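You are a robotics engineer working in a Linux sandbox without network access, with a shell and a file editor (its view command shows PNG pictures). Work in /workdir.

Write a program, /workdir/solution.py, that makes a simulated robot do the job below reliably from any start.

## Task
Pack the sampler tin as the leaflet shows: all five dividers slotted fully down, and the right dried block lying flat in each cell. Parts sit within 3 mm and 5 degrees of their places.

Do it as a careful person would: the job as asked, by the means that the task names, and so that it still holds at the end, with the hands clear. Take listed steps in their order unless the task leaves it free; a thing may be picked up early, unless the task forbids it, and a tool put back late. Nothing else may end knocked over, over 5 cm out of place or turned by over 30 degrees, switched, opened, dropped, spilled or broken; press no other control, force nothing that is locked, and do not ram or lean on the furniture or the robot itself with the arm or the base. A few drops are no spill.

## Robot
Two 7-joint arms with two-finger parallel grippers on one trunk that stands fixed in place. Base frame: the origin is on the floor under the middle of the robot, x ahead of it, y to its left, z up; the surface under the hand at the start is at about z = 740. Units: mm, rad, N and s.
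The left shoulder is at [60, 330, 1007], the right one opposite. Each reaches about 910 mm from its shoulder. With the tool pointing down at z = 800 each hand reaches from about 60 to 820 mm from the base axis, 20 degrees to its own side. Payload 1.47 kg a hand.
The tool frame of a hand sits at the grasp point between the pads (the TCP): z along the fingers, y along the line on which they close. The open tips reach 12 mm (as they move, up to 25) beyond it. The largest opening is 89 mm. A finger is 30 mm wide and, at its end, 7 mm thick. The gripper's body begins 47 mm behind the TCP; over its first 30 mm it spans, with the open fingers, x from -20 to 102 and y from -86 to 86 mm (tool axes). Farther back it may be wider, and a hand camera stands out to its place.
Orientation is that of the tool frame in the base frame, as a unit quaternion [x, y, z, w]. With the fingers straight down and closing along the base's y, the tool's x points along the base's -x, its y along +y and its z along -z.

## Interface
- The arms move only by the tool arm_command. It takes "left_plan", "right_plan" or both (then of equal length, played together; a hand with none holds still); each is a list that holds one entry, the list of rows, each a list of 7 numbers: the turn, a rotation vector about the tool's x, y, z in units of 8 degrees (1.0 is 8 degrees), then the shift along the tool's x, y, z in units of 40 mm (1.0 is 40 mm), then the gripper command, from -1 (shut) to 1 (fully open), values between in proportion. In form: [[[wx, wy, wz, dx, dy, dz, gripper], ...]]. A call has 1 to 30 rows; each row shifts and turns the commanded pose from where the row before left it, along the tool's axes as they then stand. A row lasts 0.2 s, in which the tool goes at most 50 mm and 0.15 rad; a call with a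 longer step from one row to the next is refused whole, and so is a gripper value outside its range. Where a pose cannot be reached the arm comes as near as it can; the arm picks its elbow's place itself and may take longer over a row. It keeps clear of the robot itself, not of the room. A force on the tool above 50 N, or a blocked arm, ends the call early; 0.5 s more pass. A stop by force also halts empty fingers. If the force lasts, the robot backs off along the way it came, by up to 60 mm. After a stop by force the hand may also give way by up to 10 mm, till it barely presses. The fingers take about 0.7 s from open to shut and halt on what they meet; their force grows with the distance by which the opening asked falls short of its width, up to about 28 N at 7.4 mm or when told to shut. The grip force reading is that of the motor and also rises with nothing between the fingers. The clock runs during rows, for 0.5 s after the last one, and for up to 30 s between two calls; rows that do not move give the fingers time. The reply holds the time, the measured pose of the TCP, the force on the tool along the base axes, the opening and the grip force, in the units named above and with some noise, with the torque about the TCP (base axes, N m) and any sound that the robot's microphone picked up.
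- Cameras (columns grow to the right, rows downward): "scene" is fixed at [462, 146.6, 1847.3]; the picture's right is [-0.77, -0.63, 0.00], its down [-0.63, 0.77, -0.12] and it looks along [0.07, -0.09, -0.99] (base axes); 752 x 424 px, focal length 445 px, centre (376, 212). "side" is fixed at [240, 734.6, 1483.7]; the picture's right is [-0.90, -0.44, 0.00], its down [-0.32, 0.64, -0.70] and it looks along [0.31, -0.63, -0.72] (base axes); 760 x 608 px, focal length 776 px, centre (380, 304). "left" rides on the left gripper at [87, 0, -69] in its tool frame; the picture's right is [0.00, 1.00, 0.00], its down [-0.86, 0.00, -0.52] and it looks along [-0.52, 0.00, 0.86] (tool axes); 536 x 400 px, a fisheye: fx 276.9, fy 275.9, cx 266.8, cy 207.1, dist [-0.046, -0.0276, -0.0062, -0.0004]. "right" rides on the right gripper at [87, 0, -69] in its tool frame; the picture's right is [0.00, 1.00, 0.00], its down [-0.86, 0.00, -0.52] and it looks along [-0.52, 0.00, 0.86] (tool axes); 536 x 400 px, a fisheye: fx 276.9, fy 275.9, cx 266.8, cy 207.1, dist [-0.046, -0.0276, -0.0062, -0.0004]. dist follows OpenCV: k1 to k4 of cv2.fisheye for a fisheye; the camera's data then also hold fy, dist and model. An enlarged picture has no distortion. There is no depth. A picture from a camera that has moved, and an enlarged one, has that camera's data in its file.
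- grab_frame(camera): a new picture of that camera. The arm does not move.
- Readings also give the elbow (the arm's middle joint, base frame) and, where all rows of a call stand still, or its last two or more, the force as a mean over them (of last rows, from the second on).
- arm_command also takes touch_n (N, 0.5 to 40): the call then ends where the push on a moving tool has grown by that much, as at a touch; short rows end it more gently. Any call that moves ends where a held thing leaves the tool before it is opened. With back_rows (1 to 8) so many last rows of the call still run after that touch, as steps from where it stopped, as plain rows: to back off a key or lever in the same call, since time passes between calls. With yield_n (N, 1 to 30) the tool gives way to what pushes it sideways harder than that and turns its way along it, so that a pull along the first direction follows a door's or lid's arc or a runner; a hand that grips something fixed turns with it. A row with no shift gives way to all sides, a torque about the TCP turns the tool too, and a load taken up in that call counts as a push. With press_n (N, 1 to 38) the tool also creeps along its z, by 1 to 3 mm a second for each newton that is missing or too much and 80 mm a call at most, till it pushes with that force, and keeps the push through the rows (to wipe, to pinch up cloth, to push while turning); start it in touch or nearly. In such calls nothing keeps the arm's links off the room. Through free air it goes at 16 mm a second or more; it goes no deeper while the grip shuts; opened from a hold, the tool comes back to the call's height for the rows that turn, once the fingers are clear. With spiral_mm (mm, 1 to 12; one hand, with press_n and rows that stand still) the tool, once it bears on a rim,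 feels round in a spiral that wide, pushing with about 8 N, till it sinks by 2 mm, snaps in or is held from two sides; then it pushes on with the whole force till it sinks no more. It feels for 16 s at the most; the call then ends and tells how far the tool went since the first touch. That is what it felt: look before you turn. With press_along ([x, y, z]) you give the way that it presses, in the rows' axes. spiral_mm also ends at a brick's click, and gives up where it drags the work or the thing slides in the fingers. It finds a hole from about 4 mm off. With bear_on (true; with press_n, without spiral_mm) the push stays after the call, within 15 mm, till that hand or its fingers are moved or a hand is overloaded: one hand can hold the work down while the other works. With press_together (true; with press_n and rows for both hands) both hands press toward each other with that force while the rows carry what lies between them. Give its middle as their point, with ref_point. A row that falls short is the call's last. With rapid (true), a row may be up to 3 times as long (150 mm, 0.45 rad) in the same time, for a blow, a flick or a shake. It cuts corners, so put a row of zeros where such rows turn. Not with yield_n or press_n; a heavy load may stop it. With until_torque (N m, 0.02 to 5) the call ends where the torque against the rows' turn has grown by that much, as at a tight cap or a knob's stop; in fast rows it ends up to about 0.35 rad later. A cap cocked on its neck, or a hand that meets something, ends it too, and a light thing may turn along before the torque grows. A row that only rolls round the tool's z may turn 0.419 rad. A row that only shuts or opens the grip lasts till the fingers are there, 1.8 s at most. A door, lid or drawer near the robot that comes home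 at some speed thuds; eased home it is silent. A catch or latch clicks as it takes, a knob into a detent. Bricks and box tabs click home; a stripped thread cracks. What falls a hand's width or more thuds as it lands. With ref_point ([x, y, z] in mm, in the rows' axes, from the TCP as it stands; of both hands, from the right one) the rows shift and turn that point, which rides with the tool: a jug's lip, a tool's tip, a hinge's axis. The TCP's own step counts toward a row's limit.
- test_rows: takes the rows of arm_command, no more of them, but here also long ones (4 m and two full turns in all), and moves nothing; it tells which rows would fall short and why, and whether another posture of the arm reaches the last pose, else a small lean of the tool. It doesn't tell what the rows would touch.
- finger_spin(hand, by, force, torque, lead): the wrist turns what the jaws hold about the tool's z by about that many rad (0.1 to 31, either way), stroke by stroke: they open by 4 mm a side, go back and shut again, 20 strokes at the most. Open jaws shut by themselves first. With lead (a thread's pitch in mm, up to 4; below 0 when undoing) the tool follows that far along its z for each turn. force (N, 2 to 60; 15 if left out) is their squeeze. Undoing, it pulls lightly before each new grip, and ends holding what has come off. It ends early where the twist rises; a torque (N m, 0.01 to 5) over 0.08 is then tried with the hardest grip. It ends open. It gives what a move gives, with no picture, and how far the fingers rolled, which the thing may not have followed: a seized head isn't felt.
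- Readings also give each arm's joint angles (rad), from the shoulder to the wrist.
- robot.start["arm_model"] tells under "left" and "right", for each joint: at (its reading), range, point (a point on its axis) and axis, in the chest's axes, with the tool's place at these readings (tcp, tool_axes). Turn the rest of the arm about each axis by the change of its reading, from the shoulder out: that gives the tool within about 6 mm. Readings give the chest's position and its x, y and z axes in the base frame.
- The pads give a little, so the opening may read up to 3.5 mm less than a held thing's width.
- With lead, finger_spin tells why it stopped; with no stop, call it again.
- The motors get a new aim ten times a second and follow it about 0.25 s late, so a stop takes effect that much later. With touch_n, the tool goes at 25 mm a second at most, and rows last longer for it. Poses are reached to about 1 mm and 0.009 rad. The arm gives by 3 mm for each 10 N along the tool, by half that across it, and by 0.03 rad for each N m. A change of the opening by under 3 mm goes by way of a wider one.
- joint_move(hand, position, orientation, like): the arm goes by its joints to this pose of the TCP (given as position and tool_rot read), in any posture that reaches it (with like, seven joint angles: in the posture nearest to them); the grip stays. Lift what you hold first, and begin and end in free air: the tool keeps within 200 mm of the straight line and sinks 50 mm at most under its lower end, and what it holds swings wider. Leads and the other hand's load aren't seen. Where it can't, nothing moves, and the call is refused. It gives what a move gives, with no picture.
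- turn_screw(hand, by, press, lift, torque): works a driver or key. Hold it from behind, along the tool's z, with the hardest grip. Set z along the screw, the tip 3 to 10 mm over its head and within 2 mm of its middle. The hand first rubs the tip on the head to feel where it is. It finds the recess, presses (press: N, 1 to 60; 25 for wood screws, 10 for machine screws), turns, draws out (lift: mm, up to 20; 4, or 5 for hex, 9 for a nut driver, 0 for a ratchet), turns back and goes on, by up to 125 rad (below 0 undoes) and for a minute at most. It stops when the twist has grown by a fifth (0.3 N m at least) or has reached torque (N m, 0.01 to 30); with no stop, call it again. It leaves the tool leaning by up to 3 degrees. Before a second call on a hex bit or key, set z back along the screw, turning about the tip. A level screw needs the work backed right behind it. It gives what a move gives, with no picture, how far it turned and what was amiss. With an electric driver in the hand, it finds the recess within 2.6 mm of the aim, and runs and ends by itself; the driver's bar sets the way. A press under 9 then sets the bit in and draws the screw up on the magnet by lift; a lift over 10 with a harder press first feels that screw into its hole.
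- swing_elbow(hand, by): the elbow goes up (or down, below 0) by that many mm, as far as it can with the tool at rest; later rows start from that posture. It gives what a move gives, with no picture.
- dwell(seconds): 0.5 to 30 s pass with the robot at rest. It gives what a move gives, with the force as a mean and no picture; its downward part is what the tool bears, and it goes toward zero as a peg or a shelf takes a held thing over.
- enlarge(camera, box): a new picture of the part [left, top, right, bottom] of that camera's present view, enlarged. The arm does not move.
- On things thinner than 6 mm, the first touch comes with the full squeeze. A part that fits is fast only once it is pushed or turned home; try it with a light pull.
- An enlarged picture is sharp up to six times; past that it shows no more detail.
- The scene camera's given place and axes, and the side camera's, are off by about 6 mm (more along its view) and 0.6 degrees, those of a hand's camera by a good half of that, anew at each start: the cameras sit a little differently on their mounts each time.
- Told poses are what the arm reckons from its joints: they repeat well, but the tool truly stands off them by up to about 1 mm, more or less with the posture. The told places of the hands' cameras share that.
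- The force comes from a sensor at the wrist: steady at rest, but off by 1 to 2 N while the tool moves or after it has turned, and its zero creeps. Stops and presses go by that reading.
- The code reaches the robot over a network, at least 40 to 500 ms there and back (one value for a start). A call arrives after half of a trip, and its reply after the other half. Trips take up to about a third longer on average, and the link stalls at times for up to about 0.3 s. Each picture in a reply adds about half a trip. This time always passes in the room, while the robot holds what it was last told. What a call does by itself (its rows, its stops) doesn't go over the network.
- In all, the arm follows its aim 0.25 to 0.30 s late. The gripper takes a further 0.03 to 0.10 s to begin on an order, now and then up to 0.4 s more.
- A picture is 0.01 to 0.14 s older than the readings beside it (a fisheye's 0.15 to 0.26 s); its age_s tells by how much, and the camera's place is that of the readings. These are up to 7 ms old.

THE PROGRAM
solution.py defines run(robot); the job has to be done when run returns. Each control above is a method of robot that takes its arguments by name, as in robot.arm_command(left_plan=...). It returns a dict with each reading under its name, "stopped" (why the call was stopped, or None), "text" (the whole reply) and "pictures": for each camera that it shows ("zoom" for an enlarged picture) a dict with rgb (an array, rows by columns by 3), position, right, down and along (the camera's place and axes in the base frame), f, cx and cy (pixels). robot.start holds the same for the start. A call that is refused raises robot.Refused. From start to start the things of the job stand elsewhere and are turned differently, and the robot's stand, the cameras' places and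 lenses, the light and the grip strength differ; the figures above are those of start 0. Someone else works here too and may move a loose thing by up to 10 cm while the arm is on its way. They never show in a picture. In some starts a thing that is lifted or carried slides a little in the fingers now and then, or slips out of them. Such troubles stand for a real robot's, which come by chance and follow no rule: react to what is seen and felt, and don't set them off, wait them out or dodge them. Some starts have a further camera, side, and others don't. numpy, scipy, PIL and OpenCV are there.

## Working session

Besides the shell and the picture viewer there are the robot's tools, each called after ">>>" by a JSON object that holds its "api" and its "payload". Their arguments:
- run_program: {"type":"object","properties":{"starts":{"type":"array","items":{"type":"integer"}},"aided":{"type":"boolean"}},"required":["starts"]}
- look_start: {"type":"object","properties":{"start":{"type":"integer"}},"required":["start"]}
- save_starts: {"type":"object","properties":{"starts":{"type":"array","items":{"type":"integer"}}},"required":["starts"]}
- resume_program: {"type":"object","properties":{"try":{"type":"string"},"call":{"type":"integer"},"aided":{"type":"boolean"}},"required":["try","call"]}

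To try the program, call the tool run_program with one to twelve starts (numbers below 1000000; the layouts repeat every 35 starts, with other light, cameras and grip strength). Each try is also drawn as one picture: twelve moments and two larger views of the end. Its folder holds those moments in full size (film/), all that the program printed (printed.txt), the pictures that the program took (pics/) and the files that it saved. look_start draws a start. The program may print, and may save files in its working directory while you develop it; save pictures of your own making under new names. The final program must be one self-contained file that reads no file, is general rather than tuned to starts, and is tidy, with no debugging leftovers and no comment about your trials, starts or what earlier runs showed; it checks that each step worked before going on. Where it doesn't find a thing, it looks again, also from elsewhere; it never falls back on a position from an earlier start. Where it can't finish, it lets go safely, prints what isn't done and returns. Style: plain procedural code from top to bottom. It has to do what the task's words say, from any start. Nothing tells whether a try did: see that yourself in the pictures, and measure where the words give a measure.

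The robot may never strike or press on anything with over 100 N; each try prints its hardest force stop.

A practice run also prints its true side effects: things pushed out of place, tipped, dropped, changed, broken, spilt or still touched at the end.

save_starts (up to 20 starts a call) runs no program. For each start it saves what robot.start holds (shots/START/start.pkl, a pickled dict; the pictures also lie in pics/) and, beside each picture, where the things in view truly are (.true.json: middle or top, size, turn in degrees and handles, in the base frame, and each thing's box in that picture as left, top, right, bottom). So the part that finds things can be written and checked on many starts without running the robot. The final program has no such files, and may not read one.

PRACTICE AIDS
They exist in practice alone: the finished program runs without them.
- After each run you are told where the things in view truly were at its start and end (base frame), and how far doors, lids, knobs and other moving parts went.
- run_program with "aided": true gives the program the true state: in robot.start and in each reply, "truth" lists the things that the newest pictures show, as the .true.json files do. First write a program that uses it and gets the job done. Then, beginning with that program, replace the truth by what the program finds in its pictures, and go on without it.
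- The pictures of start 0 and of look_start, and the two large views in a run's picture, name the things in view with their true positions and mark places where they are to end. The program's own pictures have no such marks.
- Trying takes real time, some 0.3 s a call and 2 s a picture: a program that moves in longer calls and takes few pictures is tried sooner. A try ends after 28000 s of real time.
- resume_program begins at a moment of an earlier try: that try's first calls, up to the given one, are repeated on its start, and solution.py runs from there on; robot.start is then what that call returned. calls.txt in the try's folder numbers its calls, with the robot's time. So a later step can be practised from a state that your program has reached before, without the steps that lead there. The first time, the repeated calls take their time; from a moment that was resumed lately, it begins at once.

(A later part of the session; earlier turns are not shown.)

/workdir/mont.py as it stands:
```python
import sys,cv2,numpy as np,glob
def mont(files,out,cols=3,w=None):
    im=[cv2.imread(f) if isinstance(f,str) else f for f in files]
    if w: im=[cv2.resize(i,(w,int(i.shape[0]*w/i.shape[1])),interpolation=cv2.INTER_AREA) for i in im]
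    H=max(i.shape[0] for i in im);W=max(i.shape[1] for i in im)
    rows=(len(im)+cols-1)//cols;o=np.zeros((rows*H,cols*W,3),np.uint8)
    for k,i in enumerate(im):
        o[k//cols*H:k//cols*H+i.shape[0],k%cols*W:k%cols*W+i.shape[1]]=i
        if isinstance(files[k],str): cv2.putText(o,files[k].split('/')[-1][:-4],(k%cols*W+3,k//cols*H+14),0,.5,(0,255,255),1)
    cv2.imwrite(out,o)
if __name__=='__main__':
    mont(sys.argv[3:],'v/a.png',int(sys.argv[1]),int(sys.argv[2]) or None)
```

```bash
cd /workdir; head -82 runs/005_start1/printed.txt | awk 'NR<=42 || NR%2==0' | cut -c1-160; python3 mont.py 4 400 $(ls runs/005_start1/pics/*.png | tail -n +5)
```

```text
move left [590.  83. 900.] err [-0.1 -0.1  1.3] [0.34 0.11 0.23] F [0.3, -0.1, 0.9] [0.01, 0.03, -0.01] gap 88.9 0.1 None t 5.2 [0.003, 0.499, 0.532, 1.634, -0.
move left [590.  83. 810.] err [ 0.4 -1.2  0.1] [-0.34  0.   -0.23] F [0.2, -0.6, 0.8] [0.1, 0.03, -0.01] gap 88.9 0.1 None t 6.4 [0.035, 0.623, 0.475, 1.721, -
[0.   0.   0.   0.25 0.   0.  ] [-0.34  0.    0.23] [0.2 0.9 0.3] [0.035, 0.621, 0.473, 1.724, -0.346, 0.878, 0.651]
[0.  0.  0.  0.5 0.  0. ] [-0.34  0.    0.23] [0.2 0.8 0.3] [0.035, 0.621, 0.473, 1.724, -0.346, 0.878, 0.651]
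[0.   0.   0.   0.75 0.   0.  ] [-0.34  0.    0.23] [0.2 0.8 0.3] [0.035, 0.621, 0.473, 1.724, -0.346, 0.878, 0.651]
[0. 0. 0. 1. 0. 0.] [-0.34  0.    0.23] [1.3 0.1 0.4] [0.035, 0.625, 0.473, 1.719, -0.346, 0.88, 0.649]
[0.   0.   0.   1.25 0.   0.  ] [-0.34  0.    0.23] [1.3 0.1 0.2] [0.035, 0.625, 0.473, 1.719, -0.346, 0.88, 0.649]
[0.  0.  0.  1.5 0.  0. ] [-0.34  0.    0.23] [1.3 0.2 0.3] [0.035, 0.625, 0.473, 1.719, -0.346, 0.88, 0.649]
[0.   0.   0.   1.75 0.   0.  ] [-0.34  0.    0.23] [1.3 0.1 0.3] [0.035, 0.625, 0.473, 1.719, -0.346, 0.88, 0.649]
[0. 0. 0. 2. 0. 0.] [-0.34  0.    0.23] [1.3 0.2 0.3] [0.035, 0.625, 0.473, 1.719, -0.346, 0.88, 0.649]
[0.   0.   0.   2.25 0.   0.  ] [-0.34  0.    0.23] [2.1 0.4 0. ] [0.035, 0.627, 0.473, 1.714, -0.346, 0.881, 0.649]
[0.  0.  0.  2.5 0.  0. ] [-0.34  0.    0.23] [2.1 0.4 0. ] [0.035, 0.627, 0.473, 1.714, -0.346, 0.881, 0.649]
[0.   0.   0.   2.25 0.   0.  ] [-0.34  0.    0.23] [2.1 0.4 0. ] [0.035, 0.627, 0.473, 1.714, -0.346, 0.881, 0.649]
[0. 0. 0. 2. 0. 0.] [-0.34  0.    0.23] [2.1 0.4 0. ] [0.035, 0.627, 0.473, 1.714, -0.346, 0.881, 0.649]
[0.   0.   0.   1.75 0.   0.  ] [-0.34  0.    0.23] [1.  0.1 0.3] [0.035, 0.623, 0.473, 1.719, -0.346, 0.88, 0.649]
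[0.  0.  0.  1.5 0.  0. ] [-0.34  0.    0.23] [1.  0.2 0.3] [0.035, 0.625, 0.473, 1.719, -0.346, 0.88, 0.649]
[0.   0.   0.   1.25 0.   0.  ] [-0.34  0.    0.23] [0.9 0.2 0.3] [0.035, 0.625, 0.473, 1.719, -0.346, 0.88, 0.649]
[0. 0. 0. 1. 0. 0.] [-0.34  0.    0.23] [1.  0.2 0.3] [0.035, 0.625, 0.473, 1.719, -0.346, 0.88, 0.649]
[0.   0.   0.   0.75 0.   0.  ] [-0.34  0.    0.23] [1.  0.2 0.3] [0.035, 0.625, 0.473, 1.719, -0.346, 0.88, 0.649]
[0.  0.  0.  0.5 0.  0. ] [-0.34  0.    0.23] [1.  0.2 0.3] [0.035, 0.625, 0.473, 1.719, -0.346, 0.88, 0.649]
[0.   0.   0.   0.25 0.   0.  ] [-0.34  0.    0.23] [ 0.4 -0.1  0.1] [0.033, 0.621, 0.473, 1.724, -0.346, 0.878, 0.649]
[0. 0. 0. 0. 0. 0.] [-0.34  0.    0.23] [ 0.3 -0.   0.2] [0.033, 0.621, 0.473, 1.724, -0.346, 0.878, 0.649]
[0.   0.   0.   0.   0.25 0.  ] [-0.34  0.    0.23] [-0.3  0.9  0.3] [0.035, 0.621, 0.473, 1.724, -0.346, 0.878, 0.651]
[0.  0.  0.  0.  0.5 0. ] [-0.34  0.    0.23] [-0.2  0.8  0.3] [0.035, 0.621, 0.473, 1.724, -0.346, 0.878, 0.651]
[0.   0.   0.   0.   0.75 0.  ] [-0.34  0.    0.23] [-0.2  0.8  0.3] [0.035, 0.621, 0.473, 1.724, -0.346, 0.878, 0.651]
[0. 0. 0. 0. 1. 0.] [-0.34  0.    0.23] [-0.2  0.8  0.3] [0.035, 0.621, 0.473, 1.724, -0.346, 0.878, 0.651]
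[0.   0.   0.   0.   1.25 0.  ] [-0.34  0.    0.23] [-0.2  0.8  0.3] [0.035, 0.621, 0.473, 1.724, -0.346, 0.878, 0.651]
[0.  0.  0.  0.  1.5 0. ] [-0.34  0.    0.23] [-0.4  2.1  0.2] [0.037, 0.621, 0.473, 1.723, -0.346, 0.878, 0.653]
[0.   0.   0.   0.   1.75 0.  ] [-0.34  0.    0.23] [-0.4  2.   0.2] [0.037, 0.621, 0.473, 1.723, -0.346, 0.878, 0.653]
[0. 0. 0. 0. 2. 0.] [-0.34  0.    0.23] [-0.4  2.   0.2] [0.037, 0.621, 0.473, 1.723, -0.346, 0.878, 0.653]
[0.   0.   0.   0.   2.25 0.  ] [-0.34  0.    0.23] [0.4 2.2 0.2] [0.038, 0.625, 0.473, 1.717, -0.346, 0.88, 0.653]
[0.  0.  0.  0.  2.5 0. ] [-0.34  0.    0.23] [0.4 2.2 0.1] [0.038, 0.625, 0.473, 1.719, -0.346, 0.88, 0.653]
[0.   0.   0.   0.   2.25 0.  ] [-0.34  0.    0.23] [0.4 2.2 0.1] [0.038, 0.625, 0.473, 1.719, -0.346, 0.88, 0.653]
[0. 0. 0. 0. 2. 0.] [-0.34  0.    0.23] [0.4 2.2 0.1] [0.038, 0.625, 0.473, 1.719, -0.346, 0.88, 0.653]
[0.   0.   0.   0.   1.75 0.  ] [-0.34  0.    0.23] [0.5 2.2 0.1] [0.038, 0.625, 0.473, 1.719, -0.346, 0.88, 0.653]
[0.  0.  0.  0.  1.5 0. ] [-0.34  0.    0.23] [0.4 2.2 0.1] [0.038, 0.625, 0.473, 1.719, -0.346, 0.88, 0.653]
[0.   0.   0.   0.   1.25 0.  ] [-0.34  0.    0.23] [-0.1  0.6  0.4] [0.035, 0.621, 0.473, 1.724, -0.346, 0.878, 0.651]
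[0. 0. 0. 0. 1. 0.] [-0.34  0.    0.23] [-0.1  0.6  0.3] [0.035, 0.621, 0.473, 1.724, -0.346, 0.878, 0.651]
[0.   0.   0.   0.   0.75 0.  ] [-0.34  0.    0.23] [-0.1  0.6  0.3] [0.035, 0.621, 0.473, 1.724, -0.346, 0.878, 0.651]
[0.  0.  0.  0.  0.5 0. ] [-0.34  0.    0.23] [0.  0.6 0.3] [0.035, 0.621, 0.473, 1.724, -0.346, 0.878, 0.651]
[0.   0.   0.   0.   0.25 0.  ] [-0.34  0.    0.23] [0.  0.6 0.3] [0.035, 0.621, 0.473, 1.724, -0.346, 0.878, 0.651]
[0. 0. 0. 0. 0. 0.] [-0.34  0.    0.23] [0.  0.6 0.3] [0.035, 0.621, 0.473, 1.724, -0.346, 0.878, 0.651]
[0.  0.  0.2 0.  0.  0. ] [-0.34  0.    0.23] [0.  0.6 0.3] [0.035, 0.621, 0.473, 1.724, -0.346, 0.878, 0.651]
[0.  0.  0.4 0.  0.  0. ] [-0.34  0.    0.69] [-0.1  0.6  0.3] [0.035, 0.621, 0.475, 1.724, -0.346, 0.878, 0.644]
[0.  0.  0.6 0.  0.  0. ] [-0.34  0.    0.69] [0.  0.6 0.3] [0.035, 0.621, 0.475, 1.724, -0.346, 0.878, 0.644]
[0.  0.  0.8 0.  0.  0. ] [-0.34  0.    1.26] [0.  0.6 0.3] [0.033, 0.621, 0.476, 1.724, -0.347, 0.878, 0.635]
[0. 0. 1. 0. 0. 0.] [-0.34  0.    1.26] [-0.1  0.7  0.3] [0.033, 0.621, 0.476, 1.724, -0.347, 0.878, 0.635]
[0.  0.  0.8 0.  0.  0. ] [-0.34  0.    1.26] [-0.1  0.7  0.3] [0.033, 0.621, 0.476, 1.724, -0.347, 0.878, 0.635]
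[0.  0.  0.6 0.  0.  0. ] [-0.34  0.    1.26] [-0.1  0.7  0.3] [0.033, 0.621, 0.476, 1.724, -0.347, 0.878, 0.635]
[0.  0.  0.4 0.  0.  0. ] [-0.34  0.    0.69] [0.  0.7 0.3] [0.035, 0.621, 0.475, 1.724, -0.346, 0.878, 0.644]
[0.  0.  0.2 0.  0.  0. ] [-0.34  0.    0.69] [0.  0.7 0.3] [0.035, 0.621, 0.475, 1.724, -0.346, 0.878, 0.644]
[0. 0. 0. 0. 0. 0.] [-0.34  0.    0.23] [0.2 0.1 0.3] [0.035, 0.621, 0.471, 1.724, -0.344, 0.878, 0.649]
[0.  0.2 0.  0.  0.  0. ] [-0.46  0.46  0.23] [0.2 0.2 0. ] [0.033, 0.614, 0.471, 1.735, -0.346, 0.864, 0.651]
[0.  0.4 0.  0.  0.  0. ] [-0.46  0.46  0.23] [0.1 0.1 0.3] [0.033, 0.614, 0.471, 1.737, -0.346, 0.862, 0.651]
[0.  0.6 0.  0.  0.  0. ] [-0.46  0.46  0.23] [0.1 0.1 0.3] [0.033, 0.614, 0.471, 1.737, -0.346, 0.862, 0.651]
[0.  0.8 0.  0.  0.  0. ] [-0.23  1.03  0.23] [0.  0.6 0.4] [0.04, 0.609, 0.466, 1.744, -0.356, 0.852, 0.663]
[0. 1. 0. 0. 0. 0.] [-0.23  1.03  0.23] [0.  0.6 0.4] [0.04, 0.609, 0.466, 1.744, -0.356, 0.852, 0.663]
[0.  0.8 0.  0.  0.  0. ] [-0.23  1.03  0.23] [0.  0.6 0.4] [0.04, 0.609, 0.466, 1.744, -0.356, 0.852, 0.663]
[0.  0.6 0.  0.  0.  0. ] [-0.23  1.03  0.23] [0.  0.6 0.4] [0.04, 0.609, 0.466, 1.744, -0.356, 0.852, 0.663]
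[0.  0.4 0.  0.  0.  0. ] [-0.46  0.57  0.23] [0.1 0.6 0.3] [0.035, 0.616, 0.471, 1.735, -0.346, 0.864, 0.653]
[0.  0.2 0.  0.  0.  0. ] [-0.46  0.57  0.23] [0.1 0.6 0.3] [0.035, 0.616, 0.471, 1.735, -0.346, 0.864, 0.653]
[0. 0. 0. 0. 0. 0.] [-0.34  0.    0.23] [0.  0.8 0.6] [0.037, 0.621, 0.471, 1.724, -0.344, 0.878, 0.649]
```

View /workdir/v/a.png

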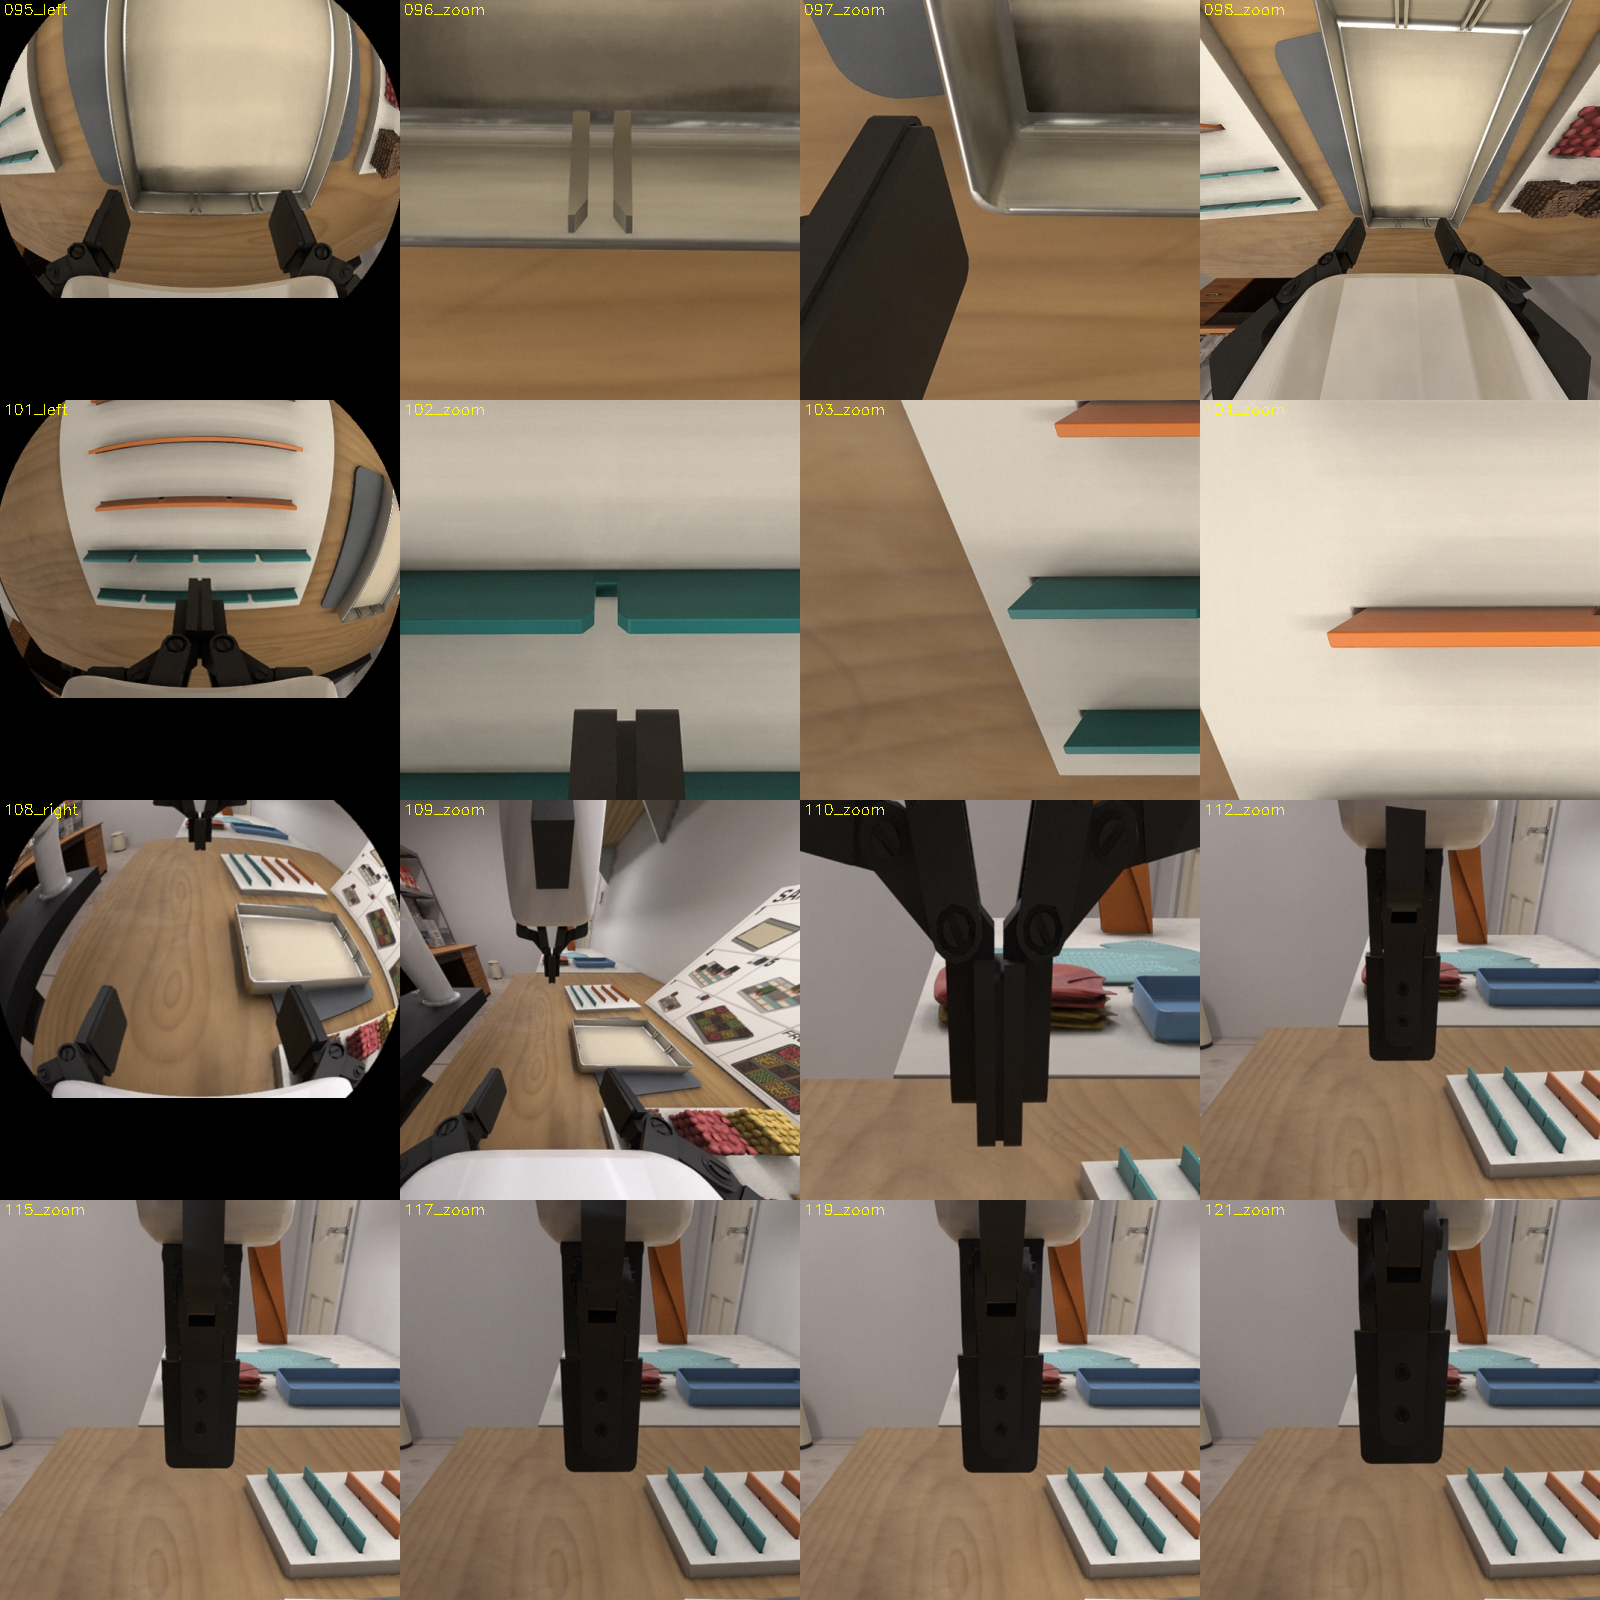

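```bash
cd /workdir; cat > lib1.py <<'E'
import numpy as np, cv2, pickle, time
from scipy.spatial.transform import Rotation as Rot
np.set_printoptions(precision=1, suppress=True, linewidth=200)
S={'aim':{},'g':{'left':1,'right':1},'n':0}
SH={'left':np.array([60,330.,1007]),'right':np.array([60,-330.,1007])}
def rot(a,d): return Rot.from_euler(a,d,degrees=True).as_matrix()
def down(yaw,lean=0,roll=0):
    return rot('z',yaw)@np.diag([-1.,1,-1])@rot('x',roll)@rot('y',lean)
def pose(h):
    r=S['r']; return np.array(r[h+'_position']), Rot.from_quat(r[h+'_tool_rot']).as_matrix()
def stretch(h,p,R):
    d=p-247*R[:,2]-SH[h];a=d@R[:,2];return np.hypot(a,np.sqrt(d@d-a*a)-76)
def split(h,p,R):
    z=R[:,2];ax=np.cross([0,0,-1],z);s=np.linalg.norm(ax)
    t=ax/max(s,1e-9)*np.arctan2(s,-z[2])
    x=Rot.from_rotvec(-t).apply(R[:,0]);yaw=np.degrees(np.arctan2(-x[1],-x[0]))
    d=p-247*z-SH[h];az=np.degrees(np.arctan2(d[1],d[0]))
    return t,az+(yaw-az)%360,(yaw-az)%360
def rows_to(h,p0,R0,p1,R1,g,step=45,turn=0.14):
    t0,y0,_=split(h,p0,R0);t1,y1,_=split(h,p1,R1)
    n=int(max(1,np.ceil(np.linalg.norm(p1-p0)/step),np.ceil((np.linalg.norm(t1-t0)+abs(np.radians(y1-y0)))/turn)))
    rows=[];R=R0
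    for i in range(1,n+1):
        s=i/n;Rn=Rot.from_rotvec(t0+(t1-t0)*s).as_matrix()@down(y0+(y1-y0)*s)
        rows.append([*(np.degrees(Rot.from_matrix(R.T@Rn).as_rotvec())/8),*(R.T@(p1-p0)/n/40),g]); R=Rn
    return [[float(x) for x in r] for r in rows]
KNOWN=('stopped','text','t','truth','pictures','chest position','chest axes')
def move(h,p=None,R=None,gap=None,still=0,step=45,tag='',**k):
    robot=S['robot']
    p0,R0=S['aim'].get(h) or pose(h)
    p=p0 if p is None else np.array(p,float);R=R0 if R is None else R
    if gap is not None: S['g'][h]=float(np.clip(gap/44.5-1,-1,1))
    g=S['g'][h]
    rows=rows_to(h,p0,R0,p,R,g,step)+[[0,0,0,0,0,0,g]]*still
    for i in range(0,len(rows),30):
        r=robot.arm_command(**{h+'_plan':[rows[i:i+30]]},**k);S['r']=r;S['n']+=1
        if r['stopped']: break
    p1,R1=pose(h)
    S['aim'][h]=(p,R) if not r['stopped'] and np.linalg.norm(p1-p)<3 else (p1,R1)
    extra=[(k,v) for k,v in r.items() if k not in KNOWN and not k.startswith(('left_','right_')) and 'allow' not in k]
    if tag or r['stopped'] or extra: print(S['n'],tag,h,p,'err',p1-p,np.degrees(Rot.from_matrix(R1@R.T).as_rotvec()),'F',r[h+'_contact_force'],r[h+'_moment'],'gap',r[h+'_finger_gap'],r[h+'_finger_force'],r['stopped'],'t',r['t'],extra)
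    return r
def grab(cam):
    r=S['robot'].grab_frame(camera=cam);S['n']+=1;S['truth']=r.get('truth');return r['pictures'][cam]
def project(c,P):
    d=np.atleast_2d(P)-c['position'];x,y,z=d@c['right'],d@c['down'],d@c['along']
    if 'dist' in c:
        r=np.hypot(x,y)+1e-9;th=np.arctan2(r,z);k=c['dist']
        td=th*(1+k[0]*th**2+k[1]*th**4+k[2]*th**6+k[3]*th**8)
        return np.c_[c['cx']+c['f']*td*x/r,c['cy']+c['fy']*td*y/r]
    return np.c_[c['cx']+c['f']*x/z,c['cy']+c['f']*y/z]
def zoom(cam,c,P,times):
    u,v=project(c,np.array(P,float))[0];H,W=c['rgb'].shape[:2]
    a=W/2/times;b=a if 'dist' in c else H/2/times
    box=[max(0,u-a),max(0,v-b),min(W,u+a),min(H,v+b)]
    r=S['robot'].enlarge(camera=cam,box=box);S['n']+=1;S['truth']=r.get('truth')
    return r['pictures']['zoom']
E
cat lib1.py > solution.py; cat >> solution.py <<'E'
def near(name,p,T=None):
    T=[t for t in (T or S['r']['truth']) if name in t['name']]
    return min(T,key=lambda t:np.linalg.norm(np.array(t['centre'])-p))
def inhand(h,name,tag):
    p,R=pose(h);t=near(name,p);print('    ',tag,name,R.T@(np.array(t['centre'])-p),t['centre'],t['yaw'],t['tilt'])
    return t
def best(h,p,yaw,n):
    return min((yaw+k*360/n for k in range(n)),key=lambda y:abs(split(h,np.array(p),down(y))[2]-180))
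def run(robot):
    S['r']=robot.start;S['robot']=robot
    h='left'
    move('right',[350,-450,1000],down(180))
    move('left',[400,450,1000],down(180))
    grab('scene')
    for name,off in (('long',25),('long',-25),('short',50),('short',0),('short',-50)):
        tin=near('tin',0)
        ds=[t for t in S['r']['truth'] if name in t['name'] and np.linalg.norm(np.array(t['centre'])-tin['centre'])>120 and t['tilt']<10]
        if not ds: continue
        d=ds[0];c=np.array(d['centre']);y=best(h,c,d['yaw'],2)
        move(h,[*c[:2],850],down(y),gap=30)
        d2=near(name,c)
        if d2['centre']!=d['centre']: print('MOVED',d,d2)
        move(h,[*c[:2],782],step=20,touch_n=8,tag='at '+name)
        move(h,gap=0,tag='shut');inhand(h,name,'gripped')
        move(h,[*c[:2],830],step=15);inhand(h,name,'lifted')
        if off==25 or off==50:
            move(h,[450,150,850],down(180));move('right',[450,-50,850],down(-90,55));cam=grab('right');zoom('right',cam,[450,150,830],2.2);zoom('right',cam,[450+(90 if off==25 else 50),150,830],6)
            move('right',[350,-450,1000],down(180));grab('scene')
        for it in range(2):
            tin=near('tin',0);Rt=rot('z',tin['yaw'])
            g=np.array(tin['centre'])+Rt@([0,off,0] if name=='long' else [off,0,0]);y=best(h,g,tin['yaw']+(0 if name=='long' else 90),2)
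            move(h,[*g[:2],830 if it==0 else 812],down(y));inhand(h,name,'above')
        if off==25 or off==50:
            cam=grab('left');p,R=pose(h);zoom('left',cam,p+R@[90 if off==25 else 70,0,30],4);grab('scene')
        r=move(h,[*g[:2],779],step=3,touch_n=8,tag='insert');inhand(h,name,'in')
        if pose(h)[0][2]>785:
            r=move(h,still=5,press_n=10,spiral_mm=3,tag='spiral');S['aim'][h]=pose(h)
        move(h,gap=20);move(h,pose(h)[0]+[0,0,60]);print('   RESULT',g,near(name,g),near('tin',0))
    move('left',[400,450,1000],down(180));h='right'
    pat=['RYGB','YBBY','BGYR']
    for k,name in (('B','beef'),('Y','corn'),('R','straw')):
      for i in range(3):
        for j in range(4):
          if pat[i][j]!=k: continue
          tin=near('tin',0);Rt=rot('z',tin['yaw'])
          g=np.array(tin['centre'])+Rt@[50*j-75,50-50*i,0]
          ds=[t for t in S['r']['truth'] if name in t['name'] and np.linalg.norm(np.array(t['centre'])-tin['centre'])>120 and t['tilt']<10]
          if not ds: continue
          d=ds[0];c=np.array(d['centre']);y=best(h,c,d['yaw'],4);y2=best(h,g,tin['yaw'],4)
          for lean in (0,10,20,30,40):
              if max(stretch(h,c+[0,0,80],down(y,lean)),stretch(h,g+[0,0,80],down(y2,lean)))<635: break
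          else: print('unreachable');continue
          R=down(y,lean);R2=down(y2,lean);low=15*np.sin(np.radians(lean))
          dep=10+low*.5
          p=c+[0,0,16-dep+low]-23.6*R[:,2]
          move(h,p+[0,0,60],R,gap=62)
          d2=near(name,c)
          if d2['centre']!=d['centre']: print('MOVED',d,d2)
          move(h,p,step=20);move(h,gap=0,tag=f'shut lean {lean}');inhand(h,name,'gripped')
          move(h,p+[0,0,55],step=20);inhand(h,name,'lifted')
          q=np.array([*g[:2],780.5+low])-23.6*R2[:,2]
          move(h,q+[0,0,50],R2);inhand(h,name,'above')
          move(h,q+[0,0,25],step=15)
          move(h,q,step=5,touch_n=5,tag='lower');inhand(h,name,'low')
          move(h,gap=48);move(h,q+[0,0,50]);t=near(name,g);print('   RESULT',Rt.T@(np.array(t['centre'])-g),(t['yaw']-tin['yaw']+45)%90-45,t['tilt'])
E
```

```text
(no output)
```

>>> {"api": "run_program", "payload": {"starts": [2,7,11], "aided": true}}

```text
start 2: the program ran to its end; ended at 284 s after 151 calls; force stops 0; side effects: tin block3 broken; picture: runs/006_start2/film.png
truly, at the start (base frame, mm): sampler tin middle [605.0, -22.0, 758.0], turned -88.0 degrees; long divider middle [550.0, 232.0, 758.0], turned -89.0 degrees; long divider middle [594.0, 233.0, 758.0], turned -89.0 degrees; short divider middle [639.0, 235.0, 758.0], turned -89.0 degrees; short divider middle [684.0, 236.0, 758.0], turned -89.0 degrees; short divider middle [729.0, 237.0, 758.0], turned -89.0 degrees; dried beef block middle [554.0, -172.0, 763.0], turned 97.0 degrees; dried beef block middle [559.0, -296.0, 771.0], turned -81.0 degrees; dried beef block middle [568.0, -367.0, 771.0], turned -86.0 degrees; dried beef block middle [579.0, -470.0, 771.0], turned -107.0 degrees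; dried strawberry block middle [623.0, -215.0, 771.0], turned -84.0 degrees; dried strawberry block middle [632.0, -287.0, 771.0], turned -83.0 degrees; dried corn block middle [641.0, -358.0, 771.0], turned -79.0 degrees; dried corn block middle [651.0, -429.0, 771.0], turned -86.0 degrees; dried corn block middle [696.0, -206.0, 771.0], turned -85.0 degrees; dried corn block middle [706.0, -277.0, 771.0], turned -86.0 degrees
truly, at the end (base frame, mm): sampler tin middle [606.0, -22.0, 758.0], turned -90.0 degrees; long divider middle [631.0, -22.0, 760.0], turned -90.0 degrees; long divider middle [581.0, -22.0, 760.0], turned -90.0 degrees; short divider middle [606.0, -72.0, 760.0], turned 0.0 degrees; short divider middle [606.0, -22.0, 760.0], turned 1.0 degrees; short divider middle [606.0, 27.0, 760.0], turned 0.0 degrees; dried beef block middle [554.0, -172.0, 763.0], turned 97.0 degrees; dried beef block middle [658.0, -99.0, 765.0], turned -90.0 degrees; dried beef block middle [606.0, 1.0, 765.0], turned -90.0 degrees; dried beef block middle [607.0, -47.0, 765.0], turned -90.0 degrees; dried strawberry block middle [657.0, 53.0, 765.0], turned -92.0 degrees; dried strawberry block middle [557.0, -97.0, 765.0], turned -90.0 degrees; dried corn block middle [658.0, 3.0, 765.0], turned -89.0 degrees; dried corn block middle [608.0, 52.0, 765.0], turned -91.0 degrees; dried corn block middle [607.0, -97.0, 765.0], turned -90.0 degrees; dried corn block middle [557.0, -47.0, 765.0], turned -91.0 degrees
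-0.5  0.4] [ 0.3  0.1 -0.2] F [0.1, 0.6, -0.2] [-0.08, 0.01, 0.0] gap 42.1 22.4 None t 223.4 []
     low corn [ 1.8  0.7 28.5] [608.0, 52.0, 776.0] -90.0 0
   RESULT [1. 2. 7.] -1.0 0
118 shut lean 0 right [ 696.  -206.   800.6] err [-0.7 -0.5  0.6] [ 0.2 -0.1 -0.1] F [-0.5, 0.4, -0.2] [-0.06, -0.08, 0.0] gap 42.1 23.2 None t 232.4 []
     gripped corn [ 0.7 -0.3 30.2] [696.0, -206.0, 771.0] -85.0 0
     lifted corn [ 1.8 -0.3 30.1] [697.0, -206.0, 825.0] -85.0 0
     above corn [ 1.3  0.5 29.9] [607.0, -98.0, 824.0] -90.0 0
122 lower right [606.  -97.  804.1] err [-0.4 -0.7 -0.1] [ 0.2 -0.1 -0.2] F [-0.4, 0.4, 0.0] [-0.06, -0.05, 0.0] gap 42.1 22.3 None t 238.0 []
     low corn [ 1.3  0.4 30. ] [607.0, -98.0, 774.0] -90.0 0
   RESULT [0. 1. 7.] 0.0 0
127 shut lean 0 right [ 706.  -277.   800.6] err [-0.7 -0.6 -0.5] [ 0.1  0.  -0.2] F [-0.2, 0.3, -0.1] [-0.06, -0.02, 0.01] gap 42.1 23.0 None t 245.2 []
     gripped corn [-0.3 -0.6 29.1] [705.0, -277.0, 771.0] -86.0 0
     lifted corn [ 0.1 -0.6 28.8] [705.0, -277.0, 826.0] -86.0 0
     above corn [-0.3  0.4 29.2] [556.0, -47.0, 826.0] -90.0 0
131 lower right [556.  -47.  804.1] err [0.3 0.3 0.4] [ 0.3 -0.1 -0.1] F [0.0, 0.0, -0.3] [0.0, 0.0, 0.0] gap 42.1 22.8 None t 251.5 []
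     low corn [-0.4  0.5 29.5] [556.0, -47.0, 775.0] -90.0 0
   RESULT [-0.  1.  7.] -1.0 0
136 shut lean 10 right [ 618.9 -215.4  801.5] err [-0.8 -0.3  1.3] [ 0.5 -0.2 -0.1] F [-0.3, -0.2, 2.0] [0.04, -0.02, 0.0] gap 32.1 20.0 None t 258.3 []
     gripped straw [-0.8  0.1 32.2] [623.0, -215.0, 771.0] -84.0 0
     lifted straw [-0.4 -0.3 32.3] [623.0, -215.0, 825.0] -84.0 0
     above straw [-0.2  0.  32.3] [658.0, 52.0, 826.0] -90.0 0
140 lower right [651.9  53.  806.3] err [ 0.3 -0.1  1.1] [ 0.2 -0.1  0. ] F [0.2, 0.8, 0.1] [-0.12, 0.04, -0.02] gap 32.1 19.6 None t 266.1 []
     low straw [ 0.   0.  32.9] [658.0, 53.0, 775.0] -90.0 0
   RESULT [0. 1. 7.] -2.0 0
145 shut lean 0 right [ 632.  -287.   800.6] err [-1.5 -0.7  1.2] [ 0.3  0.  -0.5] F [-0.1, 0.3, 2.4] [-0.05, 0.12, 0.0] gap 35.9 20.3 None t 275.1 []
     gripped straw [ 1.6 -0.3 30.8] [632.0, -287.0, 771.0] -84.0 0
     lifted straw [ 1.3 -0.5 30.6] [631.0, -287.0, 825.0] -84.0 0
     above straw [ 1.1  0.3 30.8] [556.0, -97.0, 824.0] -90.0 0
149 lower right [556.  -97.  804.1] err [-0.8 -0.2  0.8] [ 0.2 -0.1 -0.1] F [-0.1, 0.0, 0.1] [0.0, -0.02, 0.0] gap 35.9 19.7 None t 281.3 []
     low straw [ 1.7 -0.1 30.9] [557.0, -97.0, 774.0] -90.0 0
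   RESULT [-0.  1.  7.] 0.0 0

start 7: the program ran to its end; ended at 296 s after 160 calls; force stops 0; side effects: tin block3 broken; tin block8 broken; picture: runs/006_start7/film.png
truly, at the start (base frame, mm): sampler tin middle [539.0, 103.0, 758.0], turned -103.0 degrees; long divider middle [497.0, 377.0, 758.0], turned -91.0 degrees; long divider middle [542.0, 376.0, 758.0], turned -91.0 degrees; short divider middle [587.0, 375.0, 758.0], turned -91.0 degrees; short divider middle [632.0, 374.0, 758.0], turned -91.0 degrees; short divider middle [677.0, 373.0, 758.0], turned -91.0 degrees; dried beef block middle [512.0, -117.0, 771.0], turned -88.0 degrees; dried beef block middle [512.0, -189.0, 771.0], turned -89.0 degrees; dried beef block middle [512.0, -261.0, 771.0], turned -93.0 degrees; dried beef block middle [512.0, -333.0, 771.0], turned -88.0 degrees; dried strawberry block middle [576.0, -94.0, 771.0], turned -21.0 degrees; dried strawberry block middle [576.0, -194.0, 771.0], turned 118.0 degrees; dried corn block middle [586.0, -261.0, 771.0], turned -86.0 degrees; dried corn block middle [586.0, -333.0, 771.0], turned -93.0 degrees; dried corn block middle [660.0, -117.0, 771.0], turned -93.0 degrees; dried corn block middle [660.0, -189.0, 771.0], turned -93.0 degrees
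truly, at the end (base frame, mm): sampler tin middle [538.0, 105.0, 758.0], turned -104.0 degrees; long divider middle [563.0, 99.0, 760.0], turned 76.0 degrees; long divider middle [514.0, 112.0, 760.0], turned 76.0 degrees; short divider middle [527.0, 57.0, 760.0], turned 166.0 degrees; short divider middle [539.0, 105.0, 760.0], turned 165.0 degrees; short divider middle [551.0, 154.0, 760.0], turned 165.0 degrees; dried beef block middle [568.0, 21.0, 765.0], turned -17.0 degrees; dried beef block middle [543.0, 130.0, 765.0], turned -16.0 degrees; dried beef block middle [531.0, 81.0, 765.0], turned -14.0 degrees; dried beef block middle [508.0, 190.0, 765.0], turned -13.0 degrees; dried strawberry block middle [605.0, 167.0, 765.0], turned -14.0 degrees; dried strawberry block middle [471.0, 44.0, 765.0], turned 166.0 degrees; dried corn block middle [593.0, 117.0, 765.0], turned -13.0 degrees; dried corn block middle [556.0, 178.0, 765.0], turned -15.0 degrees; dried corn block middle [520.0, 32.0, 765.0], turned -13.0 degrees; dried corn block middle [484.0, 92.0, 765.0], turned -15.0 degrees
.  -0.1 -0.2] F [0.0, -0.4, -0.3] [0.07, 0.01, 0.0] gap 42.1 27.7 None t 238.0 []
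     low corn [-1.4 -0.5 31.4] [556.0, 178.0, 776.0] -14.0 0
   RESULT [-0.2 -0.2  7. ] -1.0 0
127 shut lean 0 right [ 660.  -117.   800.6] err [ 0.5 -0.6  1. ] [0.  0.2 0. ] F [0.0, -0.1, -0.1] [0.03, -0.01, -0.01] gap 42.1 27.6 None t 246.1 []
     gripped corn [-0.4 -0.6 30.6] [660.0, -117.0, 771.0] -93.0 0
     lifted corn [-0.2 -0.5 31. ] [660.0, -117.0, 825.0] -93.0 0
     above corn [-0.6  0.3 30.4] [520.0, 31.0, 825.0] -14.0 1
131 lower right [519.9  32.2 804.1] err [ 0.  -0.5  1.3] [ 0.2 -0.   0. ] F [-0.1, 0.0, -0.2] [0.01, -0.01, 0.0] gap 42.1 27.6 None t 252.6 []
     low corn [ 0.2  0.  30.4] [520.0, 32.0, 775.0] -14.0 1
   RESULT [0.2 0.2 7. ] 1.0 0
136 shut lean 0 right [ 660.  -189.   800.6] err [ 0.5 -0.9  1.7] [0.1 0.1 0.3] F [0.0, 0.2, 0.1] [0.0, 0.0, -0.01] gap 42.1 28.0 None t 260.3 []
     gripped corn [-0.5 -0.8 31.3] [660.0, -189.0, 771.0] -92.0 0
     lifted corn [-0.5 -0.8 31.7] [659.0, -189.0, 825.0] -92.0 0
     above corn [ 0.5 -0.2 31.3] [484.0, 92.0, 825.0] -14.0 1
140 lower right [483.4  92.8 804.1] err [ 0.6 -0.5  2. ] [ 0.1 -0.3 -0.2] F [-0.2, 0.1, -0.5] [-0.01, -0.03, 0.0] gap 42.1 28.2 None t 266.8 []
     low corn [-0.4 -0.1 31.1] [484.0, 92.0, 775.0] -14.0 1
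   RESULT [0.7 0.7 7. ] -1.0 0
145 shut lean 10 right [574.5 -97.8 801.5] err [ 0.5 -0.4  3.5] [-0.1  0.3 -0. ] F [-1.2, -0.4, 4.0] [-0.03, 0.13, 0.02] gap 32.0 24.0 None t 273.6 []
     gripped straw [-1.6 -0.4 34.2] [576.0, -94.0, 771.0] -21.0 0
     lifted straw [-0.6  0.  34.2] [576.0, -93.0, 822.0] -21.0 1
     above straw [-1.1  0.1 34.3] [605.0, 166.0, 823.0] -14.0 1
149 lower right [603.7 161.7 806.3] err [-0.1 -0.3 -1.5] [ 0.1 -0.1  0.1] F [0.0, -0.1, 0.2] [0.01, -0.01, -0.01] gap 32.0 23.1 None t 280.9 []
     low straw [-1.2  0.2 34.1] [605.0, 166.0, 771.0] -14.0 1
   RESULT [-1.4  0.   7. ] 0.0 0
154 shut lean 0 right [ 576.  -194.   800.6] err [ 0.5 -0.4 -0.4] [ 0.1 -0.4  0.1] F [-1.7, 0.2, 4.3] [-0.08, -0.03, -0.04] gap 29.7 25.6 None t 288.5 []
     gripped straw [ 0.4 -0.2 29.2] [577.0, -194.0, 771.0] 118.0 1
     lifted straw [-0.1 -0.2 28.9] [576.0, -194.0, 825.0] 118.0 1
     above straw [ 0.4 -0.2 29.6] [471.0, 45.0, 823.0] 166.0 1
158 lower right [471.3  44.3 804.1] err [ 0.2 -0.4 -2.1] [ 0.4 -0.3 -0.1] F [0.0, 0.0, -0.1] [-0.01, -0.01, 0.0] gap 28.3 23.1 None t 294.3 []
     low straw [-0.2 -0.6 29. ] [471.0, 44.0, 773.0] 166.0 1
   RESULT [ 0.4 -0.3  7. ] 0.0 0

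start 11: the program ran to its end; ended at 280 s after 159 calls; force stops 0; side effects: tin block8 broken; picture: runs/006_start11/film.png
truly, at the start (base frame, mm): sampler tin middle [587.0, 26.0, 758.0], turned -100.0 degrees; long divider middle [550.0, 294.0, 758.0], turned -93.0 degrees; long divider middle [595.0, 291.0, 758.0], turned -93.0 degrees; short divider middle [639.0, 289.0, 758.0], turned -93.0 degrees; short divider middle [684.0, 287.0, 758.0], turned -93.0 degrees; short divider middle [729.0, 285.0, 758.0], turned -93.0 degrees; dried beef block middle [544.0, -171.0, 771.0], turned -88.0 degrees; dried beef block middle [544.0, -243.0, 771.0], turned -88.0 degrees; dried beef block middle [545.0, -315.0, 771.0], turned -93.0 degrees; dried beef block middle [546.0, -387.0, 771.0], turned -88.0 degrees; dried strawberry block middle [618.0, -170.0, 771.0], turned -91.0 degrees; dried strawberry block middle [618.0, -242.0, 771.0], turned -90.0 degrees; dried corn block middle [619.0, -314.0, 771.0], turned -86.0 degrees; dried corn block middle [620.0, -386.0, 771.0], turned -93.0 degrees; dried corn block middle [692.0, -169.0, 771.0], turned -92.0 degrees; dried corn block middle [692.0, -241.0, 771.0], turned -93.0 degrees
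truly, at the end (base frame, mm): sampler tin middle [585.0, 26.0, 758.0], turned -101.0 degrees; long divider middle [610.0, 21.0, 760.0], turned -101.0 degrees; long divider middle [561.0, 30.0, 760.0], turned -101.0 degrees; short divider middle [576.0, -24.0, 760.0], turned -10.0 degrees; short divider middle [695.0, 288.0, 756.0], turned -93.0 degrees; short divider middle [595.0, 75.0, 760.0], turned -11.0 degrees; dried beef block middle [621.0, -57.0, 765.0], turned -102.0 degrees; dried beef block middle [590.0, 50.0, 765.0], turned -10.0 degrees; dried beef block middle [579.0, 2.0, 765.0], turned -102.0 degrees; dried beef block middle [549.0, 107.0, 765.0], turned -10.0 degrees; dried strawberry block middle [648.0, 89.0, 765.0], turned -11.0 degrees; dried strawberry block middle [521.0, -38.0, 765.0], turned -101.0 degrees; dried corn block middle [637.0, 42.0, 765.0], turned -102.0 degrees; dried corn block middle [599.0, 98.0, 765.0], turned -13.0 degrees; dried corn block middle [570.0, -47.0, 765.0], turned -103.0 degrees; dried corn block middle [531.0, 12.0, 765.0], turned -9.0 degrees
0.2] F [-0.3, 0.1, 0.2] [-0.01, -0.03, 0.0] gap 42.0 21.0 None t 219.6 []
     low corn [-1.7 -0.4 32.4] [599.0, 98.0, 772.0] -11.0 1
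   RESULT [1.7 0.  7. ] -2.0 0
126 shut lean 0 right [ 692.  -169.   800.6] err [-0.1 -0.6  0.3] [0.  0.2 0.1] F [-0.1, -0.1, -0.1] [0.02, -0.01, 0.0] gap 42.0 20.5 None t 227.7 []
     gripped corn [-0.8 -0.6 29.9] [691.0, -169.0, 771.0] -92.0 0
     lifted corn [-1.2 -0.6 29.4] [691.0, -169.0, 826.0] -92.0 0
     above corn [-1.   0.2 30. ] [570.0, -48.0, 825.0] -101.0 0
130 lower right [570.7 -47.6 804.1] err [-0.1 -0.3  0.5] [ 0.  0. -0.] F [0.0, 0.1, -0.1] [-0.02, 0.01, 0.0] gap 42.0 20.7 None t 233.4 []
     low corn [-0.8 -0.8 29.6] [570.0, -47.0, 775.0] -101.0 0
   RESULT [-0.5 -0.8  7. ] -2.0 0
135 shut lean 0 right [ 692.  -241.   800.6] err [-0.2 -0.3  0.1] [ 0.3  0.2 -0.2] F [0.2, 0.3, 0.2] [-0.05, 0.04, 0.0] gap 42.0 20.4 None t 240.7 []
     gripped corn [ 0.3 -0.1 29.7] [692.0, -241.0, 771.0] -94.0 0
     lifted corn [ 1.  -0.8 29.1] [693.0, -241.0, 826.0] -94.0 0
     above corn [ 0.8 -0.7 29.4] [531.0, 11.0, 825.0] -11.0 0
139 lower right [531.1  11.  804.1] err [ 0.3 -0.4  0.6] [ 0.1  0.2 -0.2] F [-0.2, -0.1, -0.3] [0.02, -0.04, -0.01] gap 42.0 20.5 None t 247.7 []
     low corn [ 1.3 -0.5 29.7] [531.0, 12.0, 775.0] -11.0 0
   RESULT [-1.  -0.3  7. ] 2.0 0
144 shut lean 10 right [ 613.9 -169.9  801.5] err [ 0.6 -0.5  1.5] [0.1 0.1 0.1] F [-0.9, -0.7, 2.6] [0.08, -0.05, 0.02] gap 37.2 18.5 None t 256.3 []
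     gripped straw [-2.  -0.4 32.1] [618.0, -170.0, 771.0] -91.0 0
     lifted straw [-2.2 -1.  31.8] [617.0, -170.0, 825.0] -91.0 0
     above straw [-1.9 -0.7 32.3] [649.0, 89.0, 825.0] -11.0 0
148 lower right [647.6  86.1 806.3] err [ 1.1 -0.6  1.5] [ 0.1  0.3 -0.1] F [0.3, -0.3, 0.3] [0.03, 0.04, 0.01] gap 36.9 18.8 None t 263.6 []
     low straw [-1.3 -0.4 33.1] [649.0, 90.0, 775.0] -11.0 0
   RESULT [ 1.1 -0.2  7. ] 0.0 0
153 shut lean 0 right [ 618.  -242.   800.6] err [ 0.1 -0.8  1.7] [ 0.   0.  -0.1] F [0.3, -0.1, 2.8] [0.06, 0.07, 0.01] gap 35.1 17.4 None t 271.9 []
     gripped straw [-0.1 -0.8 31.3] [618.0, -242.0, 771.0] -90.0 1
     lifted straw [ 0.3  0.  30.7] [618.0, -243.0, 825.0] -90.0 1
     above straw [ 0.1 -0.6 30.5] [522.0, -38.0, 825.0] -101.0 1
157 lower right [521.6 -38.1 804.1] err [ 0.2 -0.3  1. ] [ 0.2 -0.   0.1] F [-0.4, -0.3, 0.1] [0.04, -0.06, -0.01] gap 35.1 17.3 None t 277.9 []
     low straw [-0.8 -0.1 31.1] [521.0, -38.0, 774.0] -101.0 1
   RESULT [ 0.  -0.6  7. ] 0.0 0
```

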